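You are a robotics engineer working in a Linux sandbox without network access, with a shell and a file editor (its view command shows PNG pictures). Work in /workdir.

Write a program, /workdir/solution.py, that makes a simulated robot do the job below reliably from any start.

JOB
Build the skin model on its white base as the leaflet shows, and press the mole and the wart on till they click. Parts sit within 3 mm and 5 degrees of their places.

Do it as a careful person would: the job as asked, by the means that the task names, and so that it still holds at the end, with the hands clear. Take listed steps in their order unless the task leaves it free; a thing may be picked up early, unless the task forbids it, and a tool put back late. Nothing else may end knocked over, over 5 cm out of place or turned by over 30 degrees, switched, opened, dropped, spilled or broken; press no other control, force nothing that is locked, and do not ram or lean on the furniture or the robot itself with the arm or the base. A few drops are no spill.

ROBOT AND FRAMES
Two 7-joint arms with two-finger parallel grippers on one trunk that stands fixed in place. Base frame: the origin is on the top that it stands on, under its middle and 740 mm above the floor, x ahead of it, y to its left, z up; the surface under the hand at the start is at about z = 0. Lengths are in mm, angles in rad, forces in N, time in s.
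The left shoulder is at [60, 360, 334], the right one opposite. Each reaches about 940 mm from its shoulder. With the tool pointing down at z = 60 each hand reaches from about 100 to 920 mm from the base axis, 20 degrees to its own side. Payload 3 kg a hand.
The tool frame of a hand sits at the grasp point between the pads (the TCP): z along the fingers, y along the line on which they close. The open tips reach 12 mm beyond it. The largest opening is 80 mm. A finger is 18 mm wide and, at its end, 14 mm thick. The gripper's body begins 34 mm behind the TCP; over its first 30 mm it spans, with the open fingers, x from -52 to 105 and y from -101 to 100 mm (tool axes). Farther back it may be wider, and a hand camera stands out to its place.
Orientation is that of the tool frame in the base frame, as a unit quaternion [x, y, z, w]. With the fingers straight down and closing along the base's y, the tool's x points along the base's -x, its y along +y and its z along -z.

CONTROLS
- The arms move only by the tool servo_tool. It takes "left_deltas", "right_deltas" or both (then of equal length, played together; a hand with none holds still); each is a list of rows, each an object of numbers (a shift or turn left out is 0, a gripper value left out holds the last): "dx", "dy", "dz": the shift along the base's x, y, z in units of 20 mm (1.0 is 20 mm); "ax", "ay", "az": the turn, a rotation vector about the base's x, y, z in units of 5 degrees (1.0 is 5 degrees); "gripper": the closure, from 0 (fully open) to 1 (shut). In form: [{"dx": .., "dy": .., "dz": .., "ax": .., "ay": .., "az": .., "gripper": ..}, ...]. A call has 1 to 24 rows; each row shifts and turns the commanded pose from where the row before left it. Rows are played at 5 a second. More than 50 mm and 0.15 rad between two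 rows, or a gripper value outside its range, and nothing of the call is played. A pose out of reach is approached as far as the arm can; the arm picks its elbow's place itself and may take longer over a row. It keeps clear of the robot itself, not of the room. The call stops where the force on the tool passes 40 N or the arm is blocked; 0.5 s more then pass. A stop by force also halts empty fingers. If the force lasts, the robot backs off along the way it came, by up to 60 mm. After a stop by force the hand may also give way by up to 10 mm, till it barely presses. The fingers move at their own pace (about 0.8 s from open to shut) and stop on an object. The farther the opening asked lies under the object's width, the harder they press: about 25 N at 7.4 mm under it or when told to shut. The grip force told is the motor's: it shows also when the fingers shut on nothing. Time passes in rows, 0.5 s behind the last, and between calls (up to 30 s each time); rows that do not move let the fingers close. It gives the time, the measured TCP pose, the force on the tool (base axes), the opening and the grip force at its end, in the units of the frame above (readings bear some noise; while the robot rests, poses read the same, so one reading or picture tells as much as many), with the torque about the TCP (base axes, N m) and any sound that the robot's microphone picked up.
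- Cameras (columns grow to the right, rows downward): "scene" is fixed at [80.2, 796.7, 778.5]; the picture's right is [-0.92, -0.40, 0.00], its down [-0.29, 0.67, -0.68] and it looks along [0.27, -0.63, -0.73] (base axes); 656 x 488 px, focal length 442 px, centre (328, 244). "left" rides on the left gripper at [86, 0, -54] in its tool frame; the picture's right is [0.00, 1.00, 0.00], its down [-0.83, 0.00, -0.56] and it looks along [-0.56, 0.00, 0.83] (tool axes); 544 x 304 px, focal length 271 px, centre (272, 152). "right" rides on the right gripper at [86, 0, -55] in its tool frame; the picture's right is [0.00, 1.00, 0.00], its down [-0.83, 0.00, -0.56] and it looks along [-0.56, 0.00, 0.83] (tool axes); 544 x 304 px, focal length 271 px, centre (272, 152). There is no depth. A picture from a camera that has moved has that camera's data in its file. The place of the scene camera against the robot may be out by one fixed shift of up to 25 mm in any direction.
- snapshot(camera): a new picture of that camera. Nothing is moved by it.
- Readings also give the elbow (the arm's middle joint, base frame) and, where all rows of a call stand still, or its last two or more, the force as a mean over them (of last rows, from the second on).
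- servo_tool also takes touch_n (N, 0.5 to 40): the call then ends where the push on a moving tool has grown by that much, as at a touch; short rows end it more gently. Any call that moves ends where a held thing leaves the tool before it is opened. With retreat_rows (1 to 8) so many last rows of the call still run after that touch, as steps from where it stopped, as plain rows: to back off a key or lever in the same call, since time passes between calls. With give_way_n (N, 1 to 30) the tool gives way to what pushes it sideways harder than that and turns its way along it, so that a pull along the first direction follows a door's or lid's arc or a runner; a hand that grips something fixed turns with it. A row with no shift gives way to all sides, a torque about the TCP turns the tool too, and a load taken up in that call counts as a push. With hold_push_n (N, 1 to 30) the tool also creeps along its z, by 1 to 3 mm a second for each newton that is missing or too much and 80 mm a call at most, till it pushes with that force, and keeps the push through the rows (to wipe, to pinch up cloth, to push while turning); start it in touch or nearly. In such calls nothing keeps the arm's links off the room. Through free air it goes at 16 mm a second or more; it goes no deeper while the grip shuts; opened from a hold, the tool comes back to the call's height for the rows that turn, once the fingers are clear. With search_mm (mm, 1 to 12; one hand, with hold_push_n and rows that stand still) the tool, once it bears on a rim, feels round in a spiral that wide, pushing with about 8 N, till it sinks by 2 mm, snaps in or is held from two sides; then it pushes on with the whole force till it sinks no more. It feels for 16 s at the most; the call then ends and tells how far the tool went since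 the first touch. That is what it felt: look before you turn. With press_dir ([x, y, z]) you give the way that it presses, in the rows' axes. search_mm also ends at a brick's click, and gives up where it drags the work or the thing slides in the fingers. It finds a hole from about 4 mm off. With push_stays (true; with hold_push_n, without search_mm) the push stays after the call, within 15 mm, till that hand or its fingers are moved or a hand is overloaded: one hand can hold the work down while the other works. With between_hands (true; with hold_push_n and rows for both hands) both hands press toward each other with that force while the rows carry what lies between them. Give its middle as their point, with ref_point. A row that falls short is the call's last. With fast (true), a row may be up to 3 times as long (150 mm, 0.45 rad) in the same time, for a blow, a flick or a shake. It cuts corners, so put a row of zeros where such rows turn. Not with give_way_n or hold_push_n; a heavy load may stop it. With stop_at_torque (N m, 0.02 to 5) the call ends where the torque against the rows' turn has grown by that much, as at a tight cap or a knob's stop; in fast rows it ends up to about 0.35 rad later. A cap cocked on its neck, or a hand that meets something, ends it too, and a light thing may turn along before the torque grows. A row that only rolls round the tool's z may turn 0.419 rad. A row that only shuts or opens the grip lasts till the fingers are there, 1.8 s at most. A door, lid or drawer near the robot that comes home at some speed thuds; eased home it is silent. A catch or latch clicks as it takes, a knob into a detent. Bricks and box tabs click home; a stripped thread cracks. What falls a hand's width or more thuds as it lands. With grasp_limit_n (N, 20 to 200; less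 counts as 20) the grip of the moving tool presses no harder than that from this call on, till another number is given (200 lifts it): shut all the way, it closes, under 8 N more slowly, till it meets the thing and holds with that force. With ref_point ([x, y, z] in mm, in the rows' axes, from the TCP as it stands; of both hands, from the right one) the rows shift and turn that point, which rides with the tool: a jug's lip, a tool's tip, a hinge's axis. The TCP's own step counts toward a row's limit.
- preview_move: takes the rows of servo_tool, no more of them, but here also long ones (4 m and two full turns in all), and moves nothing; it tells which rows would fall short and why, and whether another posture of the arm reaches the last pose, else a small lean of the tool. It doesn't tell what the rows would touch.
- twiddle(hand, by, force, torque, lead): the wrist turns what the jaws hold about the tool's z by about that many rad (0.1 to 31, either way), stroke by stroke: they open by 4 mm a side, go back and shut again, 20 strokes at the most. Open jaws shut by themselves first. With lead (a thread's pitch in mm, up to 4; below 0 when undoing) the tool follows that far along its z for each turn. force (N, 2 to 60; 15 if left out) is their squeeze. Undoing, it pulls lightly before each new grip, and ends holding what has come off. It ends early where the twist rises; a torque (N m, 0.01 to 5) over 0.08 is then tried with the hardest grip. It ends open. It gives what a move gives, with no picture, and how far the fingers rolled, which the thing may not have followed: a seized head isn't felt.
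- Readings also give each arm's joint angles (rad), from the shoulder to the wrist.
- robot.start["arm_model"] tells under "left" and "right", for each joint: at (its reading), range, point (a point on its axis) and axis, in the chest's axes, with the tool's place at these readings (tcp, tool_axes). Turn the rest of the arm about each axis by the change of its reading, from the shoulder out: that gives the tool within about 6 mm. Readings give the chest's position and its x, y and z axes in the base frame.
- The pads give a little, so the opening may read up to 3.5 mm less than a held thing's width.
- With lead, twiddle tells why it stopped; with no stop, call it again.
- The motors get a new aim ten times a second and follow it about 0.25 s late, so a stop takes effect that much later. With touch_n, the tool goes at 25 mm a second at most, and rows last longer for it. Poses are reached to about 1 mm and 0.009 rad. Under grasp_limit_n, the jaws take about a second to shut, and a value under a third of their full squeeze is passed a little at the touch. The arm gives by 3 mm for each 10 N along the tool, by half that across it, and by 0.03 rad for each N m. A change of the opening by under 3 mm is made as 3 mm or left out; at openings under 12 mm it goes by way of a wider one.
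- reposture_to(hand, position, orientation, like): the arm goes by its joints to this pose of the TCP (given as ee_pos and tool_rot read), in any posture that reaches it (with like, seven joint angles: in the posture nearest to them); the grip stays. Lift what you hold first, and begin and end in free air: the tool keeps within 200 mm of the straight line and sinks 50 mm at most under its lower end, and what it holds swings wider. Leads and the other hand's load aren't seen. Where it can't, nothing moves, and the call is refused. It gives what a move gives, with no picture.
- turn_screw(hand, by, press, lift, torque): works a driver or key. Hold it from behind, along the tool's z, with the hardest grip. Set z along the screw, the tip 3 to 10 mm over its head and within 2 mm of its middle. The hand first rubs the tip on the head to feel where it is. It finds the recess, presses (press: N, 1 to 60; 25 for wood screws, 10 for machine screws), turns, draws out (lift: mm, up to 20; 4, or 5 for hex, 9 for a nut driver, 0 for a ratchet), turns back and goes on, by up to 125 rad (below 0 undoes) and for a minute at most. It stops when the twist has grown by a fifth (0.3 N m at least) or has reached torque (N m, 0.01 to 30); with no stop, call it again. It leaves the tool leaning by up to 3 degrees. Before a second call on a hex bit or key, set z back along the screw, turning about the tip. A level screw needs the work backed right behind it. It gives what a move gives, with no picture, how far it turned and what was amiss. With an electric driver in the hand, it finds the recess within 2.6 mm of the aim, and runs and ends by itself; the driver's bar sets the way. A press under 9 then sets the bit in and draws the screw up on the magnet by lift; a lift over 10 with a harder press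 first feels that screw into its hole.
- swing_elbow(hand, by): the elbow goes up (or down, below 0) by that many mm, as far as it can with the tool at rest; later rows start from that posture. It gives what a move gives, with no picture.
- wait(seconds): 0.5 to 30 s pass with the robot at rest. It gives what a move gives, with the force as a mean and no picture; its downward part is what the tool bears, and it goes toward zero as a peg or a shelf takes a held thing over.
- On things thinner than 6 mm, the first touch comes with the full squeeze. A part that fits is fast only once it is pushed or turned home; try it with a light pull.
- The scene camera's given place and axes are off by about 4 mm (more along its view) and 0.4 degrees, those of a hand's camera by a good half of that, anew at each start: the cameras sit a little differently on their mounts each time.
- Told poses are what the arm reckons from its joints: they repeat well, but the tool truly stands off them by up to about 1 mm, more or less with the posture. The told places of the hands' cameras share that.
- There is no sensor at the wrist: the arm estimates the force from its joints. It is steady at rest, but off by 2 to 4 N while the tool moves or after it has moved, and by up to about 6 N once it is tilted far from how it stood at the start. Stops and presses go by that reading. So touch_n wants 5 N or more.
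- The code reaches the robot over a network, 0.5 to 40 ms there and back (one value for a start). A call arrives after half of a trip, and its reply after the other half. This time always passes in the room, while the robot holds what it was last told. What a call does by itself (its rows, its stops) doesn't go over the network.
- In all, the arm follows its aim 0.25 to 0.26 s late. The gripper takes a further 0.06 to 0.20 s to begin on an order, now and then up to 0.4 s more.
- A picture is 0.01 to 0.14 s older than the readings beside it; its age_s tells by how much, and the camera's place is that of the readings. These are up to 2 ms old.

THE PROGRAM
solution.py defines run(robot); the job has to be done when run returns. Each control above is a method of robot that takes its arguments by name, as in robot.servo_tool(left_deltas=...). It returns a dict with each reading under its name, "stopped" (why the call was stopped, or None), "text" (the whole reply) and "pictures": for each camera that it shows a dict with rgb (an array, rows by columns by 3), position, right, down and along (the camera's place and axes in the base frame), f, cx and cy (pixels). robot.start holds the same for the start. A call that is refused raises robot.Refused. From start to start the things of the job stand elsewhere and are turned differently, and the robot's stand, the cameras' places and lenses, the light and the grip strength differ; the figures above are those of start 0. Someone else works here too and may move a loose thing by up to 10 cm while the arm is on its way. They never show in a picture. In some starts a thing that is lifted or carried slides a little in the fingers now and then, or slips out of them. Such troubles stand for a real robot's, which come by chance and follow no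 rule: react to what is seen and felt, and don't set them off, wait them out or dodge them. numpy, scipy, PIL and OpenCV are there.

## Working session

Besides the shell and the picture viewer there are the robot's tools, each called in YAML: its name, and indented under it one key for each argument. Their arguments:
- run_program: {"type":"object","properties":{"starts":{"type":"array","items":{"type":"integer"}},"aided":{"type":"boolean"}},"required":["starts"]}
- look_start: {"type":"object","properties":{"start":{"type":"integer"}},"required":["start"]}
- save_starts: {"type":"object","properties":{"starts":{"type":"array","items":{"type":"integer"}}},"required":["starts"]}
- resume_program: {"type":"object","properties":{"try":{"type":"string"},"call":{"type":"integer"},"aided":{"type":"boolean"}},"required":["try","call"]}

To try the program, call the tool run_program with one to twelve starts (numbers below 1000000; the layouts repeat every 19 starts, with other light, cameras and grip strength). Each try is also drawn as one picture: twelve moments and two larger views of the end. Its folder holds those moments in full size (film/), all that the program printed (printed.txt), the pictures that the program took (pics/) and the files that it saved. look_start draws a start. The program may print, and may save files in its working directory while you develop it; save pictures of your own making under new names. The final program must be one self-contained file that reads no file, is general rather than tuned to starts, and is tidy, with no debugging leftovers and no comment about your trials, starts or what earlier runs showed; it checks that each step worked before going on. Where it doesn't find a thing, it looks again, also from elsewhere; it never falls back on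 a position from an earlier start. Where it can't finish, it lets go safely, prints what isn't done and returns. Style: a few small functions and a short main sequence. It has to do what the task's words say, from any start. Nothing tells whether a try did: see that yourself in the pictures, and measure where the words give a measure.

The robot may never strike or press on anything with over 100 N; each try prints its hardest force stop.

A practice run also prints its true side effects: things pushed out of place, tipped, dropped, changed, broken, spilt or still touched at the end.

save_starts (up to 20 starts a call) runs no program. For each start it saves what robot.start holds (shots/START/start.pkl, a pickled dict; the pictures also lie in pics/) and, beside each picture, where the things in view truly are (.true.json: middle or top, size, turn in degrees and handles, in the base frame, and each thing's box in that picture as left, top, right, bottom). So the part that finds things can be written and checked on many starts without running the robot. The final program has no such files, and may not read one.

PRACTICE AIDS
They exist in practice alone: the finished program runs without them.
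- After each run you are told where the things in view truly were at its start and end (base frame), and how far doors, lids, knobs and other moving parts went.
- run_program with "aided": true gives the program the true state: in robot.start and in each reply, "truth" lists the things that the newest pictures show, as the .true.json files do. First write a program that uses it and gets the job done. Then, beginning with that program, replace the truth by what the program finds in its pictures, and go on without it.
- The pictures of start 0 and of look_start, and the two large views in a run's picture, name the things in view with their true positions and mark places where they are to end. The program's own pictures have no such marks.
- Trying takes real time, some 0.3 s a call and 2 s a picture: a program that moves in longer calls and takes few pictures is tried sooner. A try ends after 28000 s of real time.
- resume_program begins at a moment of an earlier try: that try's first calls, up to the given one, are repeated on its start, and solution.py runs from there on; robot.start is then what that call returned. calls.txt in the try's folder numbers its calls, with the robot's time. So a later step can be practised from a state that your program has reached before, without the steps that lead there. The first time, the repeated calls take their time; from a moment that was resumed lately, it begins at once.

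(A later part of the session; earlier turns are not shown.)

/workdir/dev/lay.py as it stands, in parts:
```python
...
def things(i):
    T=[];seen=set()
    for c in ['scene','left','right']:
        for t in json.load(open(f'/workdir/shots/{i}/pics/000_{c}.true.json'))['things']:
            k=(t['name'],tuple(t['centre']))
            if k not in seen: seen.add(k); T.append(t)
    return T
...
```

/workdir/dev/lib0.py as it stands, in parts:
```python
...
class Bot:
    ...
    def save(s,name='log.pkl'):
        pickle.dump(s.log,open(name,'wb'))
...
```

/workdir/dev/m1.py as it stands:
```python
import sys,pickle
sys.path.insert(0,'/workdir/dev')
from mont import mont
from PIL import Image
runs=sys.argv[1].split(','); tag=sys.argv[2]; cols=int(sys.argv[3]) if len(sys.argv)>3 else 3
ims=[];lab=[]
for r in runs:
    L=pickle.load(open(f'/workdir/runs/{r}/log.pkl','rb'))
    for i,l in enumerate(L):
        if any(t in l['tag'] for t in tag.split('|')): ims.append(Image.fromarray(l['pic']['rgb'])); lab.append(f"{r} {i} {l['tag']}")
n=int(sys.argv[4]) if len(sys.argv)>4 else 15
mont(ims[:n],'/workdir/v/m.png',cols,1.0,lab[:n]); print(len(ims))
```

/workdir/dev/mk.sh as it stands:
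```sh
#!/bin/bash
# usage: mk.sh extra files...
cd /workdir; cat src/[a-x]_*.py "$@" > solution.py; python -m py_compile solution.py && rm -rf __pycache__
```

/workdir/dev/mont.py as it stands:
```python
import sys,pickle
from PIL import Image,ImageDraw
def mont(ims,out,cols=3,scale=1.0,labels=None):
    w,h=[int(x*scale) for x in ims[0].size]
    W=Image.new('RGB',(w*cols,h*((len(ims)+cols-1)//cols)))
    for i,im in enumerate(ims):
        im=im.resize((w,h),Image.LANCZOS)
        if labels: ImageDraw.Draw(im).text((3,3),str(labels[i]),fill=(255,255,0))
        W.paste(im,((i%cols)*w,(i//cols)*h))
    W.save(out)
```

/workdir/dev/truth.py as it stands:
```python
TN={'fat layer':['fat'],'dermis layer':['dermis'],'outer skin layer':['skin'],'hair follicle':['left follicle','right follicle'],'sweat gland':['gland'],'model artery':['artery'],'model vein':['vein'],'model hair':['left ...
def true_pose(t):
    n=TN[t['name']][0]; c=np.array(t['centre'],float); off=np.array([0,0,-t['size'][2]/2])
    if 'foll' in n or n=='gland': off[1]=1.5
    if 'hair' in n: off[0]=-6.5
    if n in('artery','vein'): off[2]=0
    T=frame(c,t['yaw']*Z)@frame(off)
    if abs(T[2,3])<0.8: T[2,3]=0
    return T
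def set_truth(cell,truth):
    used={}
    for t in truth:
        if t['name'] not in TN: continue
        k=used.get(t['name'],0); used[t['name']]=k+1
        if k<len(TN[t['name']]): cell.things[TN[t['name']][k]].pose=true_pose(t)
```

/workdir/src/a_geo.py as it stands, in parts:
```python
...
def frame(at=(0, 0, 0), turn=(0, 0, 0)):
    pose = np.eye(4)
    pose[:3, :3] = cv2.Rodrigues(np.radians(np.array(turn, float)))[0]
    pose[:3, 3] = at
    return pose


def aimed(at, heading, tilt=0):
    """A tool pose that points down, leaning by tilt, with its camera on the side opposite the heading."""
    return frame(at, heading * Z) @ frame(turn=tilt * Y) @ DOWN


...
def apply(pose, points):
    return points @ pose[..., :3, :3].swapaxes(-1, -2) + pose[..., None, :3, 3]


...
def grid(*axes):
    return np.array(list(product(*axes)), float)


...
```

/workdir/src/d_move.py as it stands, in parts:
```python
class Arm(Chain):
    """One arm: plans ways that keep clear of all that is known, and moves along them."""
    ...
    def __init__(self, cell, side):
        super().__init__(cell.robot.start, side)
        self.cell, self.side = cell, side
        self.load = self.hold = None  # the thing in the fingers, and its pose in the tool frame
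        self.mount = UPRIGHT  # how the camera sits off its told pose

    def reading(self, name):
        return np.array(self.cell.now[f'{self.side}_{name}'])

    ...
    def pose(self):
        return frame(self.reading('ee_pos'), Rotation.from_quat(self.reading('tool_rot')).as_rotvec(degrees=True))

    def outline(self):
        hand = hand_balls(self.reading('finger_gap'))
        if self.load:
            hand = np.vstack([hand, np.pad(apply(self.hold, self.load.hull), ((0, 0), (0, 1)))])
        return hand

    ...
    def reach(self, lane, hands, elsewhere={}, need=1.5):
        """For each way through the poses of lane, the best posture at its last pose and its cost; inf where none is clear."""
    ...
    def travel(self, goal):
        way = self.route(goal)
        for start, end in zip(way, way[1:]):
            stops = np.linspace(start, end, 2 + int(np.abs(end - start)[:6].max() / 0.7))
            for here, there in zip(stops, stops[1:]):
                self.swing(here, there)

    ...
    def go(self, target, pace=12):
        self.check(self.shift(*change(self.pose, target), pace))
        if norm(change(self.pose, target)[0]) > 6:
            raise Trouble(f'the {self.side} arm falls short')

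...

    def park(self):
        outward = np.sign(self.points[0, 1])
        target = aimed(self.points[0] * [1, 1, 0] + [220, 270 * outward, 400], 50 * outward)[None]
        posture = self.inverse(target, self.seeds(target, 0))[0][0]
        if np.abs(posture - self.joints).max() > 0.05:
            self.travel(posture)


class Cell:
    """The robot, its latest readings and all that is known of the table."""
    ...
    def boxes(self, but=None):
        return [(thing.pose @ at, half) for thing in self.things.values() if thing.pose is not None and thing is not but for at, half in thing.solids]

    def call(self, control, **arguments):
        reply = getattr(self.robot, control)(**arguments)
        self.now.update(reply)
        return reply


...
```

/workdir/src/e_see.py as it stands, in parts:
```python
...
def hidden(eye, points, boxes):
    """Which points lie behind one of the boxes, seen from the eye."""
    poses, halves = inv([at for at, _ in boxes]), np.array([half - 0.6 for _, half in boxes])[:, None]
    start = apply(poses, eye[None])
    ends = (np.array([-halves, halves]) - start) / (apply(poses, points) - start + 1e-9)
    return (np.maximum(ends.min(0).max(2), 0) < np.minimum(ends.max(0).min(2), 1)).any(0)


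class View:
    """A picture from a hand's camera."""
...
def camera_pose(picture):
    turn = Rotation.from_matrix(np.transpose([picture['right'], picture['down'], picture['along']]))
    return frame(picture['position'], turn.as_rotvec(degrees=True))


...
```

View /workdir/v/m.png

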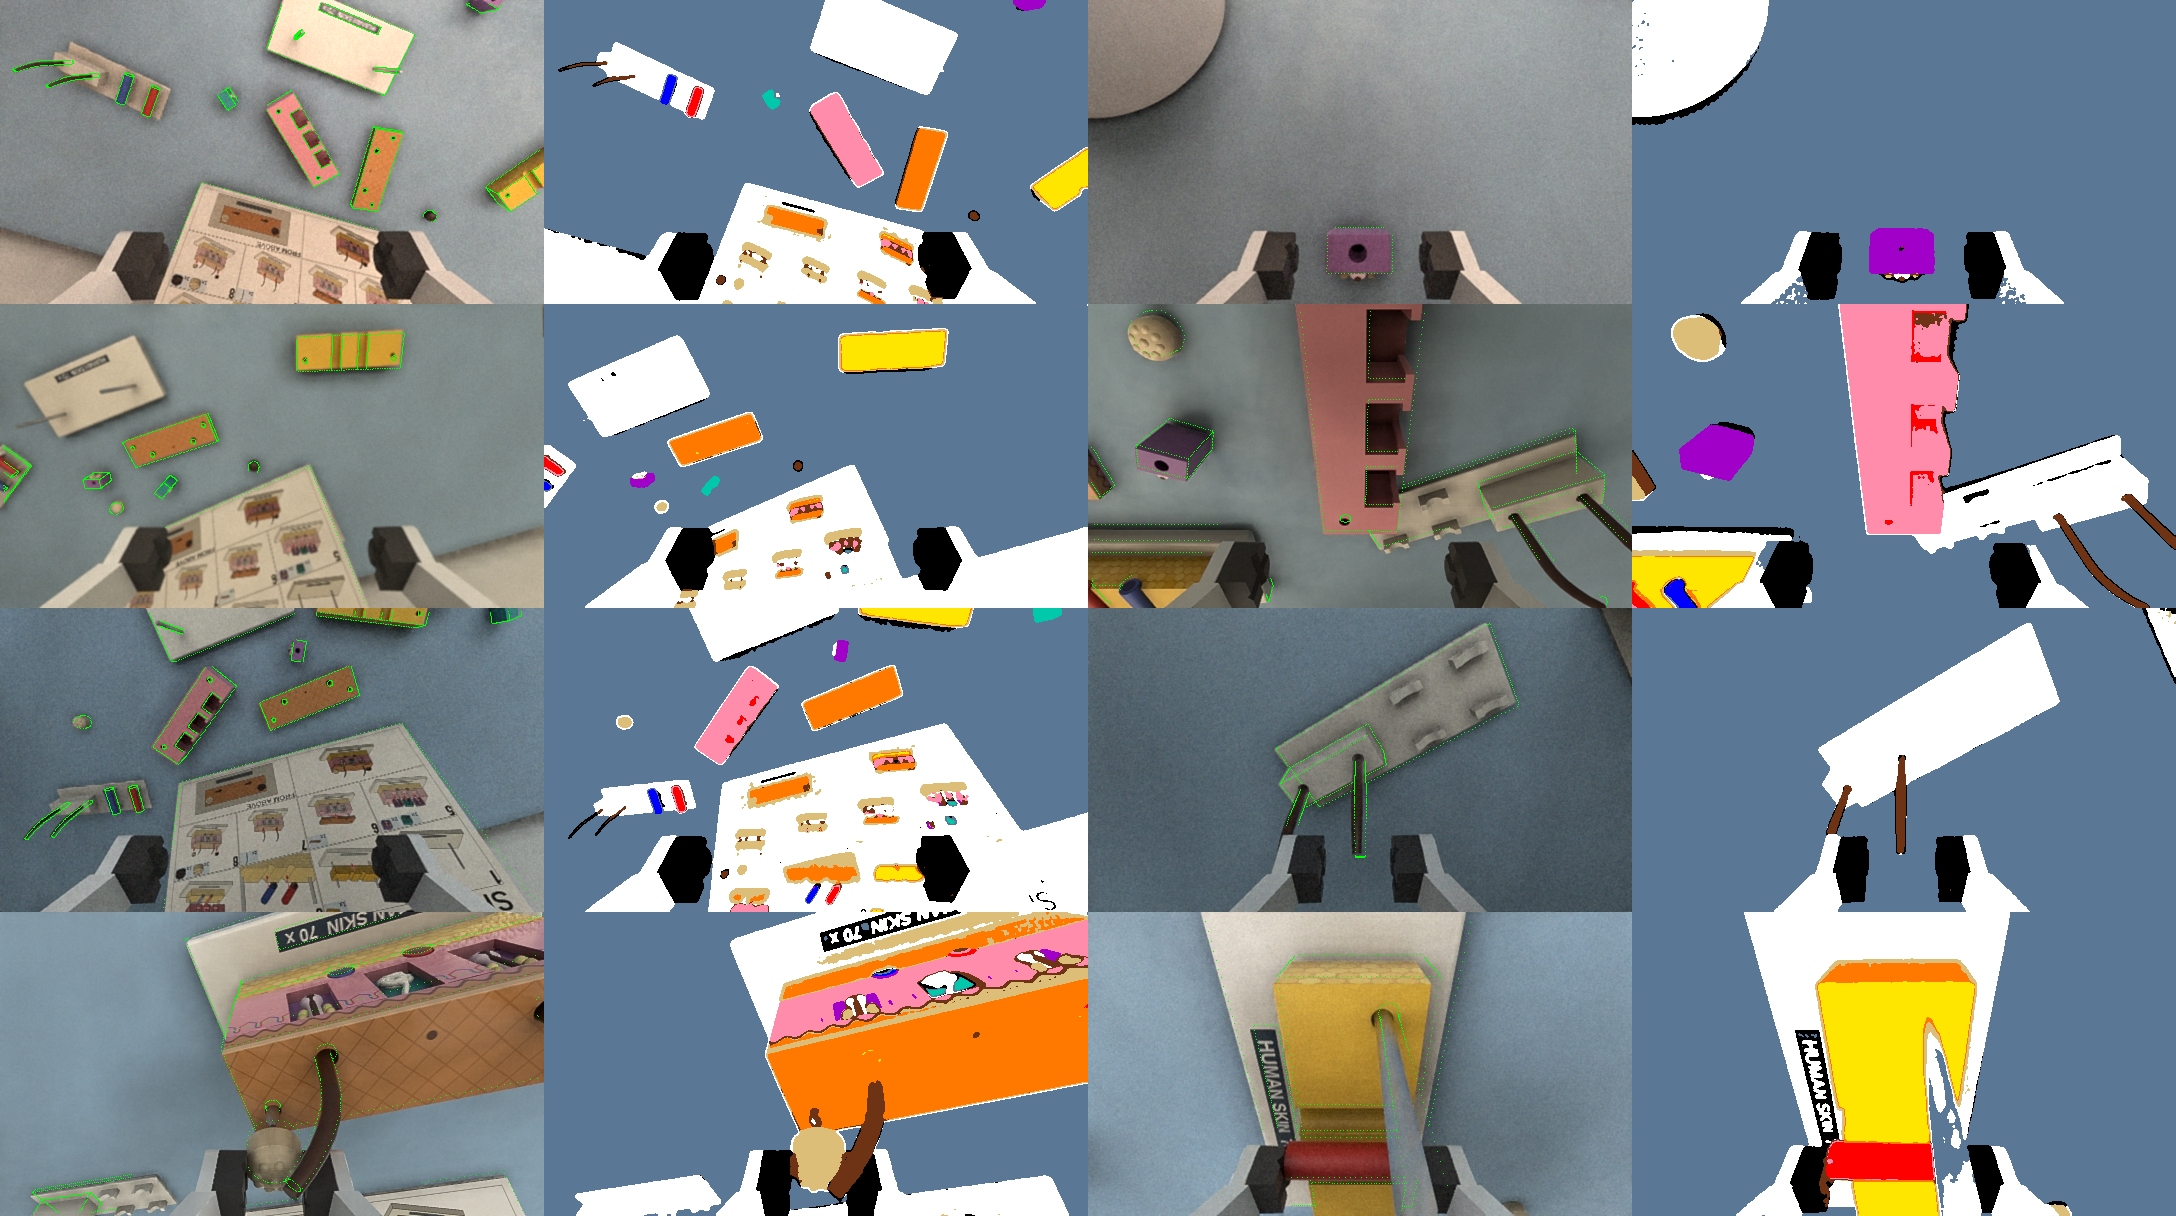

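```bash
cd /workdir && python - <<'E'
s=open('/workdir/src/d_move.py').read()
s=s.replace("""        self.mount = UPRIGHT  # how the camera sits off its told pose
""","""        self.lens = inv(self.pose) @ camera_pose(cell.now['pictures'][side])
        self.mount = UPRIGHT  # how the camera sits off its told pose
""")
s=s.replace("""    def park(self):""","""    def look(self):
        return View(self, self.cell.call('snapshot', camera=self.side)['pictures'][self.side])

    def park(self):""")
s=s.replace("""    def call(self, control""","""    def make_way_for(self, arm):
        for other in self.arms:
            if other is not arm:
                other.park()

    def call(self, control""")
open('/workdir/src/d_move.py','w').write(s)
E
cat > src/g_find.py <<'E'


# ---------------------------------------------------------------- finding things

def viewpoints(arm, point, distance, thing=None):
    """Postures from which the camera has the point in sight, with their costs and headings."""
    headings, tilts = grid(np.arange(0, 360, 30) + arm.cell.random.uniform(0, 30), (-5, 10, 25)).T
    tools = np.array([aimed(point, heading, tilt) @ frame(-arm.lens[:3, 3] - distance * arm.lens[:3, 2]) for heading, tilt in zip(headings, tilts)])
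    postures, costs = arm.reach([tools], arm.outline(), need=12)
    return postures, costs + 6 * hidden(point, (tools @ arm.lens)[:, :3, 3], arm.cell.boxes(but=thing)), headings


def look_round(arm, point, distance, count, thing=None):
    """Views of the point from several sides."""
    arm.cell.make_way_for(arm)
    postures, costs, headings = viewpoints(arm, point, distance, thing)
    views = []
    while len(views) < count and costs.min() < np.inf:
        best = costs.argmin()
        arm.travel(postures[best])
        views.append(arm.look())
        nearness = np.cos(np.radians(headings - headings[best]))
        costs += np.where(nearness > 0, 4, 1) * nearness ** 2
        costs[best] = np.inf
    return views
E
cat > dev/e10.py <<'E'
import pickle
LOG=[]; TAG=['']
def _look(arm):
    r=arm.cell.call('snapshot',camera=arm.side)
    LOG.append(dict(tag=TAG[0],hand=arm.side,pic=r['pictures'][arm.side],pose=arm.pose,truth=r.get('truth'),gap=float(arm.reading('finger_gap')),hold=arm.hold,q=arm.joints))
Arm.look=_look
def run(robot):
    cell=Cell(robot)
    try:
        for arm in cell.arms:
            p=arm.pose[:3,3]; arm.go(aimed((min(p[0],440),p[1],max(p[2],310)),0),pace=30)
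        cell.floor=280; TAG[0]='survey'
        for arm in cell.arms:
            s=np.sign(arm.points[0,1])
            for x,y in ((130,580),(440,480),(470,130),(200,130)):
                if not look_round(arm,np.array([x,y*s,0.]),470,1): print('none',arm.side,x,y)
        seen={}
        for t in robot.start['truth']+[t for l in LOG for t in l['truth']]: seen[(t['name'],tuple(t['centre']))]=t
        set_truth(cell,list(seen.values())); cell.floor=0; print('t',cell.now['t'],'unseen',[n for n,t in cell.things.items() if t.pose is None])
        base=cell.things['base']
        for arm in cell.arms[::-1]:
            TAG[0]='calib'; n=len(look_round(arm,base.pose[:3,3]+30*Z,260,5,base))
            if n<5: print('calib',arm.side,n)
        for p in sorted([p for p in cell.parts if p.pose is not None],key=lambda p:p.pose[1,3]<0):
            TAG[0]='inspect '+p.name; arm=cell.arms[int(p.pose[1,3]<0)]
            n=len(look_round(arm,apply(p.pose,p.hull).mean(0),150+0.6*np.ptp(p.hull,axis=0).max(),2,p))
            if n<2: print(p.name,arm.side,n)
        print('t',cell.now['t'])
    except Trouble as e: print('TROUBLE',TAG,e)
    finally: pickle.dump(LOG,open('log.pkl','wb'))
E
dev/mk.sh dev/truth.py dev/e10.py
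```

```text
(no output)
```

run_program:
  starts: [10,11,13]
  aided: true

```text
start 10: the program ran to its end; ended at 148 s after 109 calls; force stops 0; side effects: none; picture: runs/015_start10/film.png
truly, at the start (base frame, mm): fat layer middle [284.0, 212.0, 15.0], turned 154.0 degrees; dermis layer middle [290.0, -243.0, 22.0], turned -180.0 degrees; outer skin layer middle [433.0, 167.0, 7.0], turned 81.0 degrees; hair follicle middle [296.0, 87.0, 17.0], turned -151.0 degrees; hair follicle middle [441.0, 293.0, 17.0], turned 133.0 degrees; sweat gland middle [359.0, -85.0, 17.0], turned -110.0 degrees; model artery middle [264.0, -333.0, 20.0], turned -64.0 degrees; model vein middle [284.0, -373.0, 20.0], turned -64.0 degrees; model hair middle [313.0, -418.0, 56.0], turned -4.0 degrees; model hair middle [333.0, -458.0, 56.0], turned -4.0 degrees; model mole middle [484.0, 397.0, 8.0], turned -159.0 degrees; leaflet middle [624.0, -128.0, 133.0], turned -101.0 degrees; model parts rest middle [293.0, -392.0, 16.0], turned -64.0 degrees; skin model base middle [226.0, -50.0, 58.0], turned -90.0 degrees
truly, at the end (base frame, mm): fat layer middle [284.0, 212.0, 15.0], turned 154.0 degrees; dermis layer middle [290.0, -243.0, 22.0], turned -180.0 degrees; sweat gland middle [359.0, -85.0, 17.0], turned -110.0 degrees; model artery middle [264.0, -333.0, 20.0], turned -64.0 degrees; model vein middle [284.0, -373.0, 20.0], turned -64.0 degrees; model hair middle [313.0, -418.0, 56.0], turned -4.0 degrees; model hair middle [333.0, -458.0, 56.0], turned -4.0 degrees; model mole middle [484.0, 397.0, 8.0], turned -159.0 degrees; model wart middle [113.0, -466.0, 8.0], turned 42.0 degrees; model parts rest middle [293.0, -392.0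, 16.0], turned -64.0 degrees; leaflet middle [624.0, -128.0, 133.0], turned -101.0 degrees; skin model base middle [226.0, -50.0, 58.0], turned -90.0 degrees
t 32.7 unseen ['tub']
wart right 0
t 147.9

start 11: the program ran to its end; ended at 148 s after 114 calls; force stops 0; side effects: none; picture: runs/015_start11/film.png
truly, at the start (base frame, mm): fat layer middle [264.0, 336.0, 15.0], turned 52.0 degrees; dermis layer middle [274.0, -172.0, 22.0], turned 14.0 degrees; outer skin layer middle [385.0, 312.0, 7.0], turned 92.0 degrees; hair follicle middle [383.0, -32.0, 17.0], turned 155.0 degrees; hair follicle middle [245.0, 205.0, 17.0], turned -10.0 degrees; sweat gland middle [393.0, 59.0, 17.0], turned -70.0 degrees; model artery middle [301.0, -301.0, 20.0], turned -53.0 degrees; model vein middle [328.0, -337.0, 20.0], turned -53.0 degrees; model hair middle [365.0, -376.0, 56.0], turned 7.0 degrees; model hair middle [391.0, -411.0, 56.0], turned 7.0 degrees; model mole middle [280.0, 461.0, 8.0], turned -5.0 degrees; model wart middle [176.0, -325.0, 8.0], turned 43.0 degrees; leaflet middle [576.0, 45.0, 133.0], turned -86.0 degrees; model wipes tub middle [749.0, -550.0, 70.0], turned -102.0 degrees; model parts rest middle [341.0, -354.0, 16.0], turned -53.0 degrees
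truly, at the end (base frame, mm): fat layer middle [264.0, 336.0, 15.0], turned 52.0 degrees; dermis layer middle [274.0, -172.0, 22.0], turned 14.0 degrees; outer skin layer middle [385.0, 312.0, 7.0], turned 92.0 degrees; hair follicle middle [383.0, -32.0, 17.0], turned 155.0 degrees; hair follicle middle [245.0, 205.0, 17.0], turned -10.0 degrees; sweat gland middle [393.0, 59.0, 17.0], turned -70.0 degrees; model artery middle [301.0, -301.0, 20.0], turned -53.0 degrees; model vein middle [328.0, -337.0, 20.0], turned -53.0 degrees; model hair middle [365.0, -376.0, 56.0], turned 7.0 degrees; model hair middle [391.0, -411.0, 56.0], turned 7.0 degrees; model mole middle [280.0, 461.0, 8.0], turned -5.0 degrees; model wart middle [176.0, -325.0, 8.0], turned 43.0 degrees; model parts rest middle [341.0, -354.0, 16.0], turned -53.0 degrees; model wipes tub middle [749.0, -550.0, 70.0], turned -102.0 degrees
t 35.5 unseen []
wart right 0
t 147.8

start 13: the program ran to its end; ended at 159 s after 120 calls; force stops 0; side effects: none; picture: runs/015_start13/film.png
truly, at the start (base frame, mm): fat layer middle [226.0, 235.0, 15.0], turned -18.0 degrees; dermis layer middle [217.0, -425.0, 22.0], turned -148.0 degrees; outer skin layer middle [292.0, 496.0, 7.0], turned -149.0 degrees; hair follicle middle [284.0, -208.0, 17.0], turned 110.0 degrees; hair follicle middle [278.0, 344.0, 17.0], turned -53.0 degrees; sweat gland middle [480.0, 3.0, 17.0], turned 142.0 degrees; model artery middle [387.0, -320.0, 20.0], turned -104.0 degrees; model vein middle [377.0, -364.0, 20.0], turned -104.0 degrees; model hair middle [370.0, -417.0, 56.0], turned -44.0 degrees; model hair middle [359.0, -460.0, 56.0], turned -44.0 degrees; model mole middle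 [375.0, 16.0, 8.0], turned -18.0 degrees; model wart middle [401.0, -267.0, 8.0], turned 7.0 degrees; leaflet middle [660.0, -35.0, 133.0], turned -86.0 degrees; model parts rest middle [372.0, -385.0, 16.0], turned -104.0 degrees; skin model base middle [276.0, -50.0, 58.0], turned -90.0 degrees; model wipes tub middle [749.0, -650.0, 70.0], turned -102.0 degrees
truly, at the end (base frame, mm): fat layer middle [226.0, 235.0, 15.0], turned -18.0 degrees; dermis layer middle [217.0, -425.0, 22.0], turned -148.0 degrees; outer skin layer middle [292.0, 496.0, 7.0], turned -149.0 degrees; hair follicle middle [284.0, -208.0, 17.0], turned 110.0 degrees; hair follicle middle [278.0, 344.0, 17.0], turned -53.0 degrees; sweat gland middle [480.0, 3.0, 17.0], turned 142.0 degrees; model artery middle [387.0, -320.0, 20.0], turned -104.0 degrees; model vein middle [377.0, -364.0, 20.0], turned -104.0 degrees; model hair middle [370.0, -417.0, 56.0], turned -44.0 degrees; model hair middle [359.0, -460.0, 56.0], turned -44.0 degrees; model mole middle [375.0, 16.0, 8.0], turned -18.0 degrees; model wart middle [401.0, -267.0, 8.0], turned 7.0 degrees; model parts rest middle [372.0, -385.0, 16.0], turned -104.0 degrees; skin model base middle [276.0, -50.0, 58.0], turned -90.0 degrees; leaflet middle [660.0, -35.0, 133.0], turned -86.0 degrees
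t 36.7 unseen []
dermis right 0
t 158.6
```

```bash
cd /workdir && cat > src/g_find.py <<'E'


# ---------------------------------------------------------------- finding things

def viewpoints(arm, point, distance, thing=None):
    """Postures from which the camera has the point in sight, with their costs and headings."""
    headings, tilts, extra = grid(np.arange(0, 360, 30) + arm.cell.random.uniform(0, 30), (-15, 0, 20), (0, 70)).T
    tools = np.array([aimed(point, heading, tilt) @ frame(-arm.lens[:3, 3] - (distance + more) * arm.lens[:3, 2])
                      for heading, tilt, more in zip(headings, tilts, extra)])
    postures, costs = arm.reach([tools], arm.outline(), need=12)
    return postures, costs + extra / 35 + np.abs(tilts - 10) / 30 + 6 * hidden(point, (tools @ arm.lens)[:, :3, 3], arm.cell.boxes(but=thing)), headings


def look_round(arms, point, distance, count, thing=None):
    """Views of the point from several sides, by the arm that gets there best."""
    options = {arm: viewpoints(arm, point, distance, thing) for arm in arms}
    arm = min(arms, key=lambda arm: np.minimum(np.sort(options[arm][1])[:6], 20).sum())
    (postures, costs, headings), views = options[arm], []
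    while len(views) < count and costs.min() < np.inf:
        best = costs.argmin()
        arm.cell.make_way_for(arm)
        arm.travel(postures[best])
        views.append(arm.look())
        nearness = np.cos(np.radians(headings - headings[best]))
        costs += np.where(nearness > 0, 4, 1) * nearness ** 2
        costs[best] = np.inf
    return views
E
sed -i 's/look_round(arm,np.array/look_round([arm],np.array/; s/look_round(arm,base/look_round([arm],base/; s/look_round(arm,apply/look_round(cell.arms,apply/' dev/e10.py; dev/mk.sh dev/truth.py dev/e10.py
python dev/m1.py 015_start10,015_start11 survey 4 16; python - <<'E'
from PIL import Image
im=Image.open('/workdir/v/m.png'); im.resize((im.width*3//4,im.height*3//4),Image.LANCZOS).save('/workdir/v/m.png')
E
```

```text
16
```

View /workdir/v/m.png

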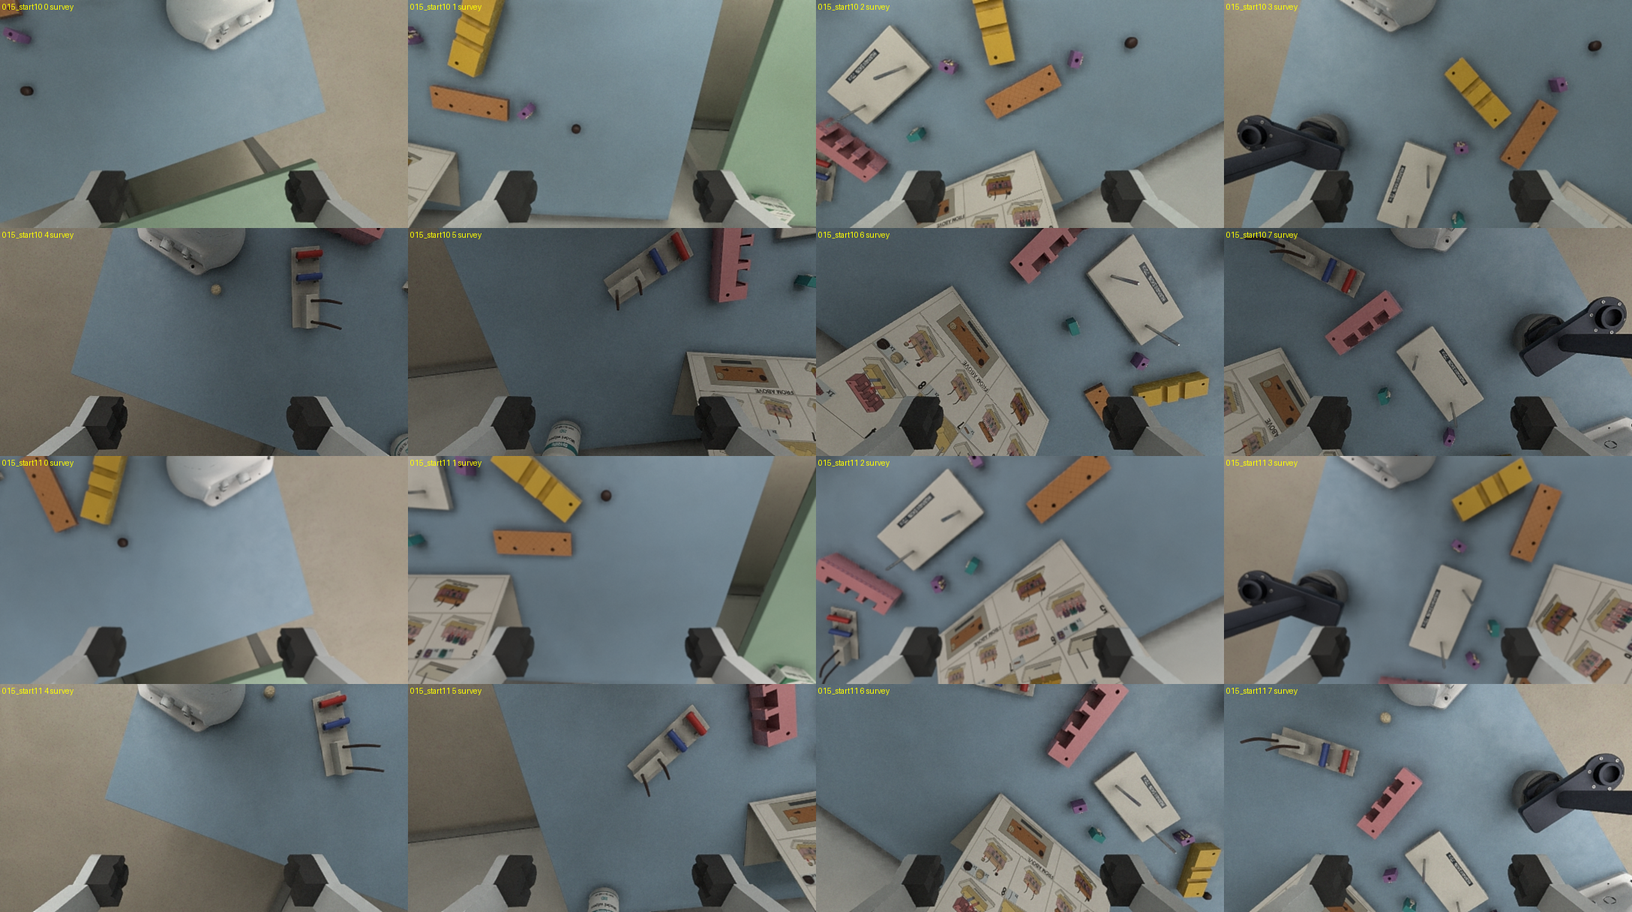

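```bash
cd /workdir && sed -i 's/((130,580),(440,480),(470,130),(200,130))/((160,580),(560,520),(470,130),(200,130))/' dev/e10.py; dev/mk.sh dev/truth.py dev/e10.py
```

```text
(no output)
```

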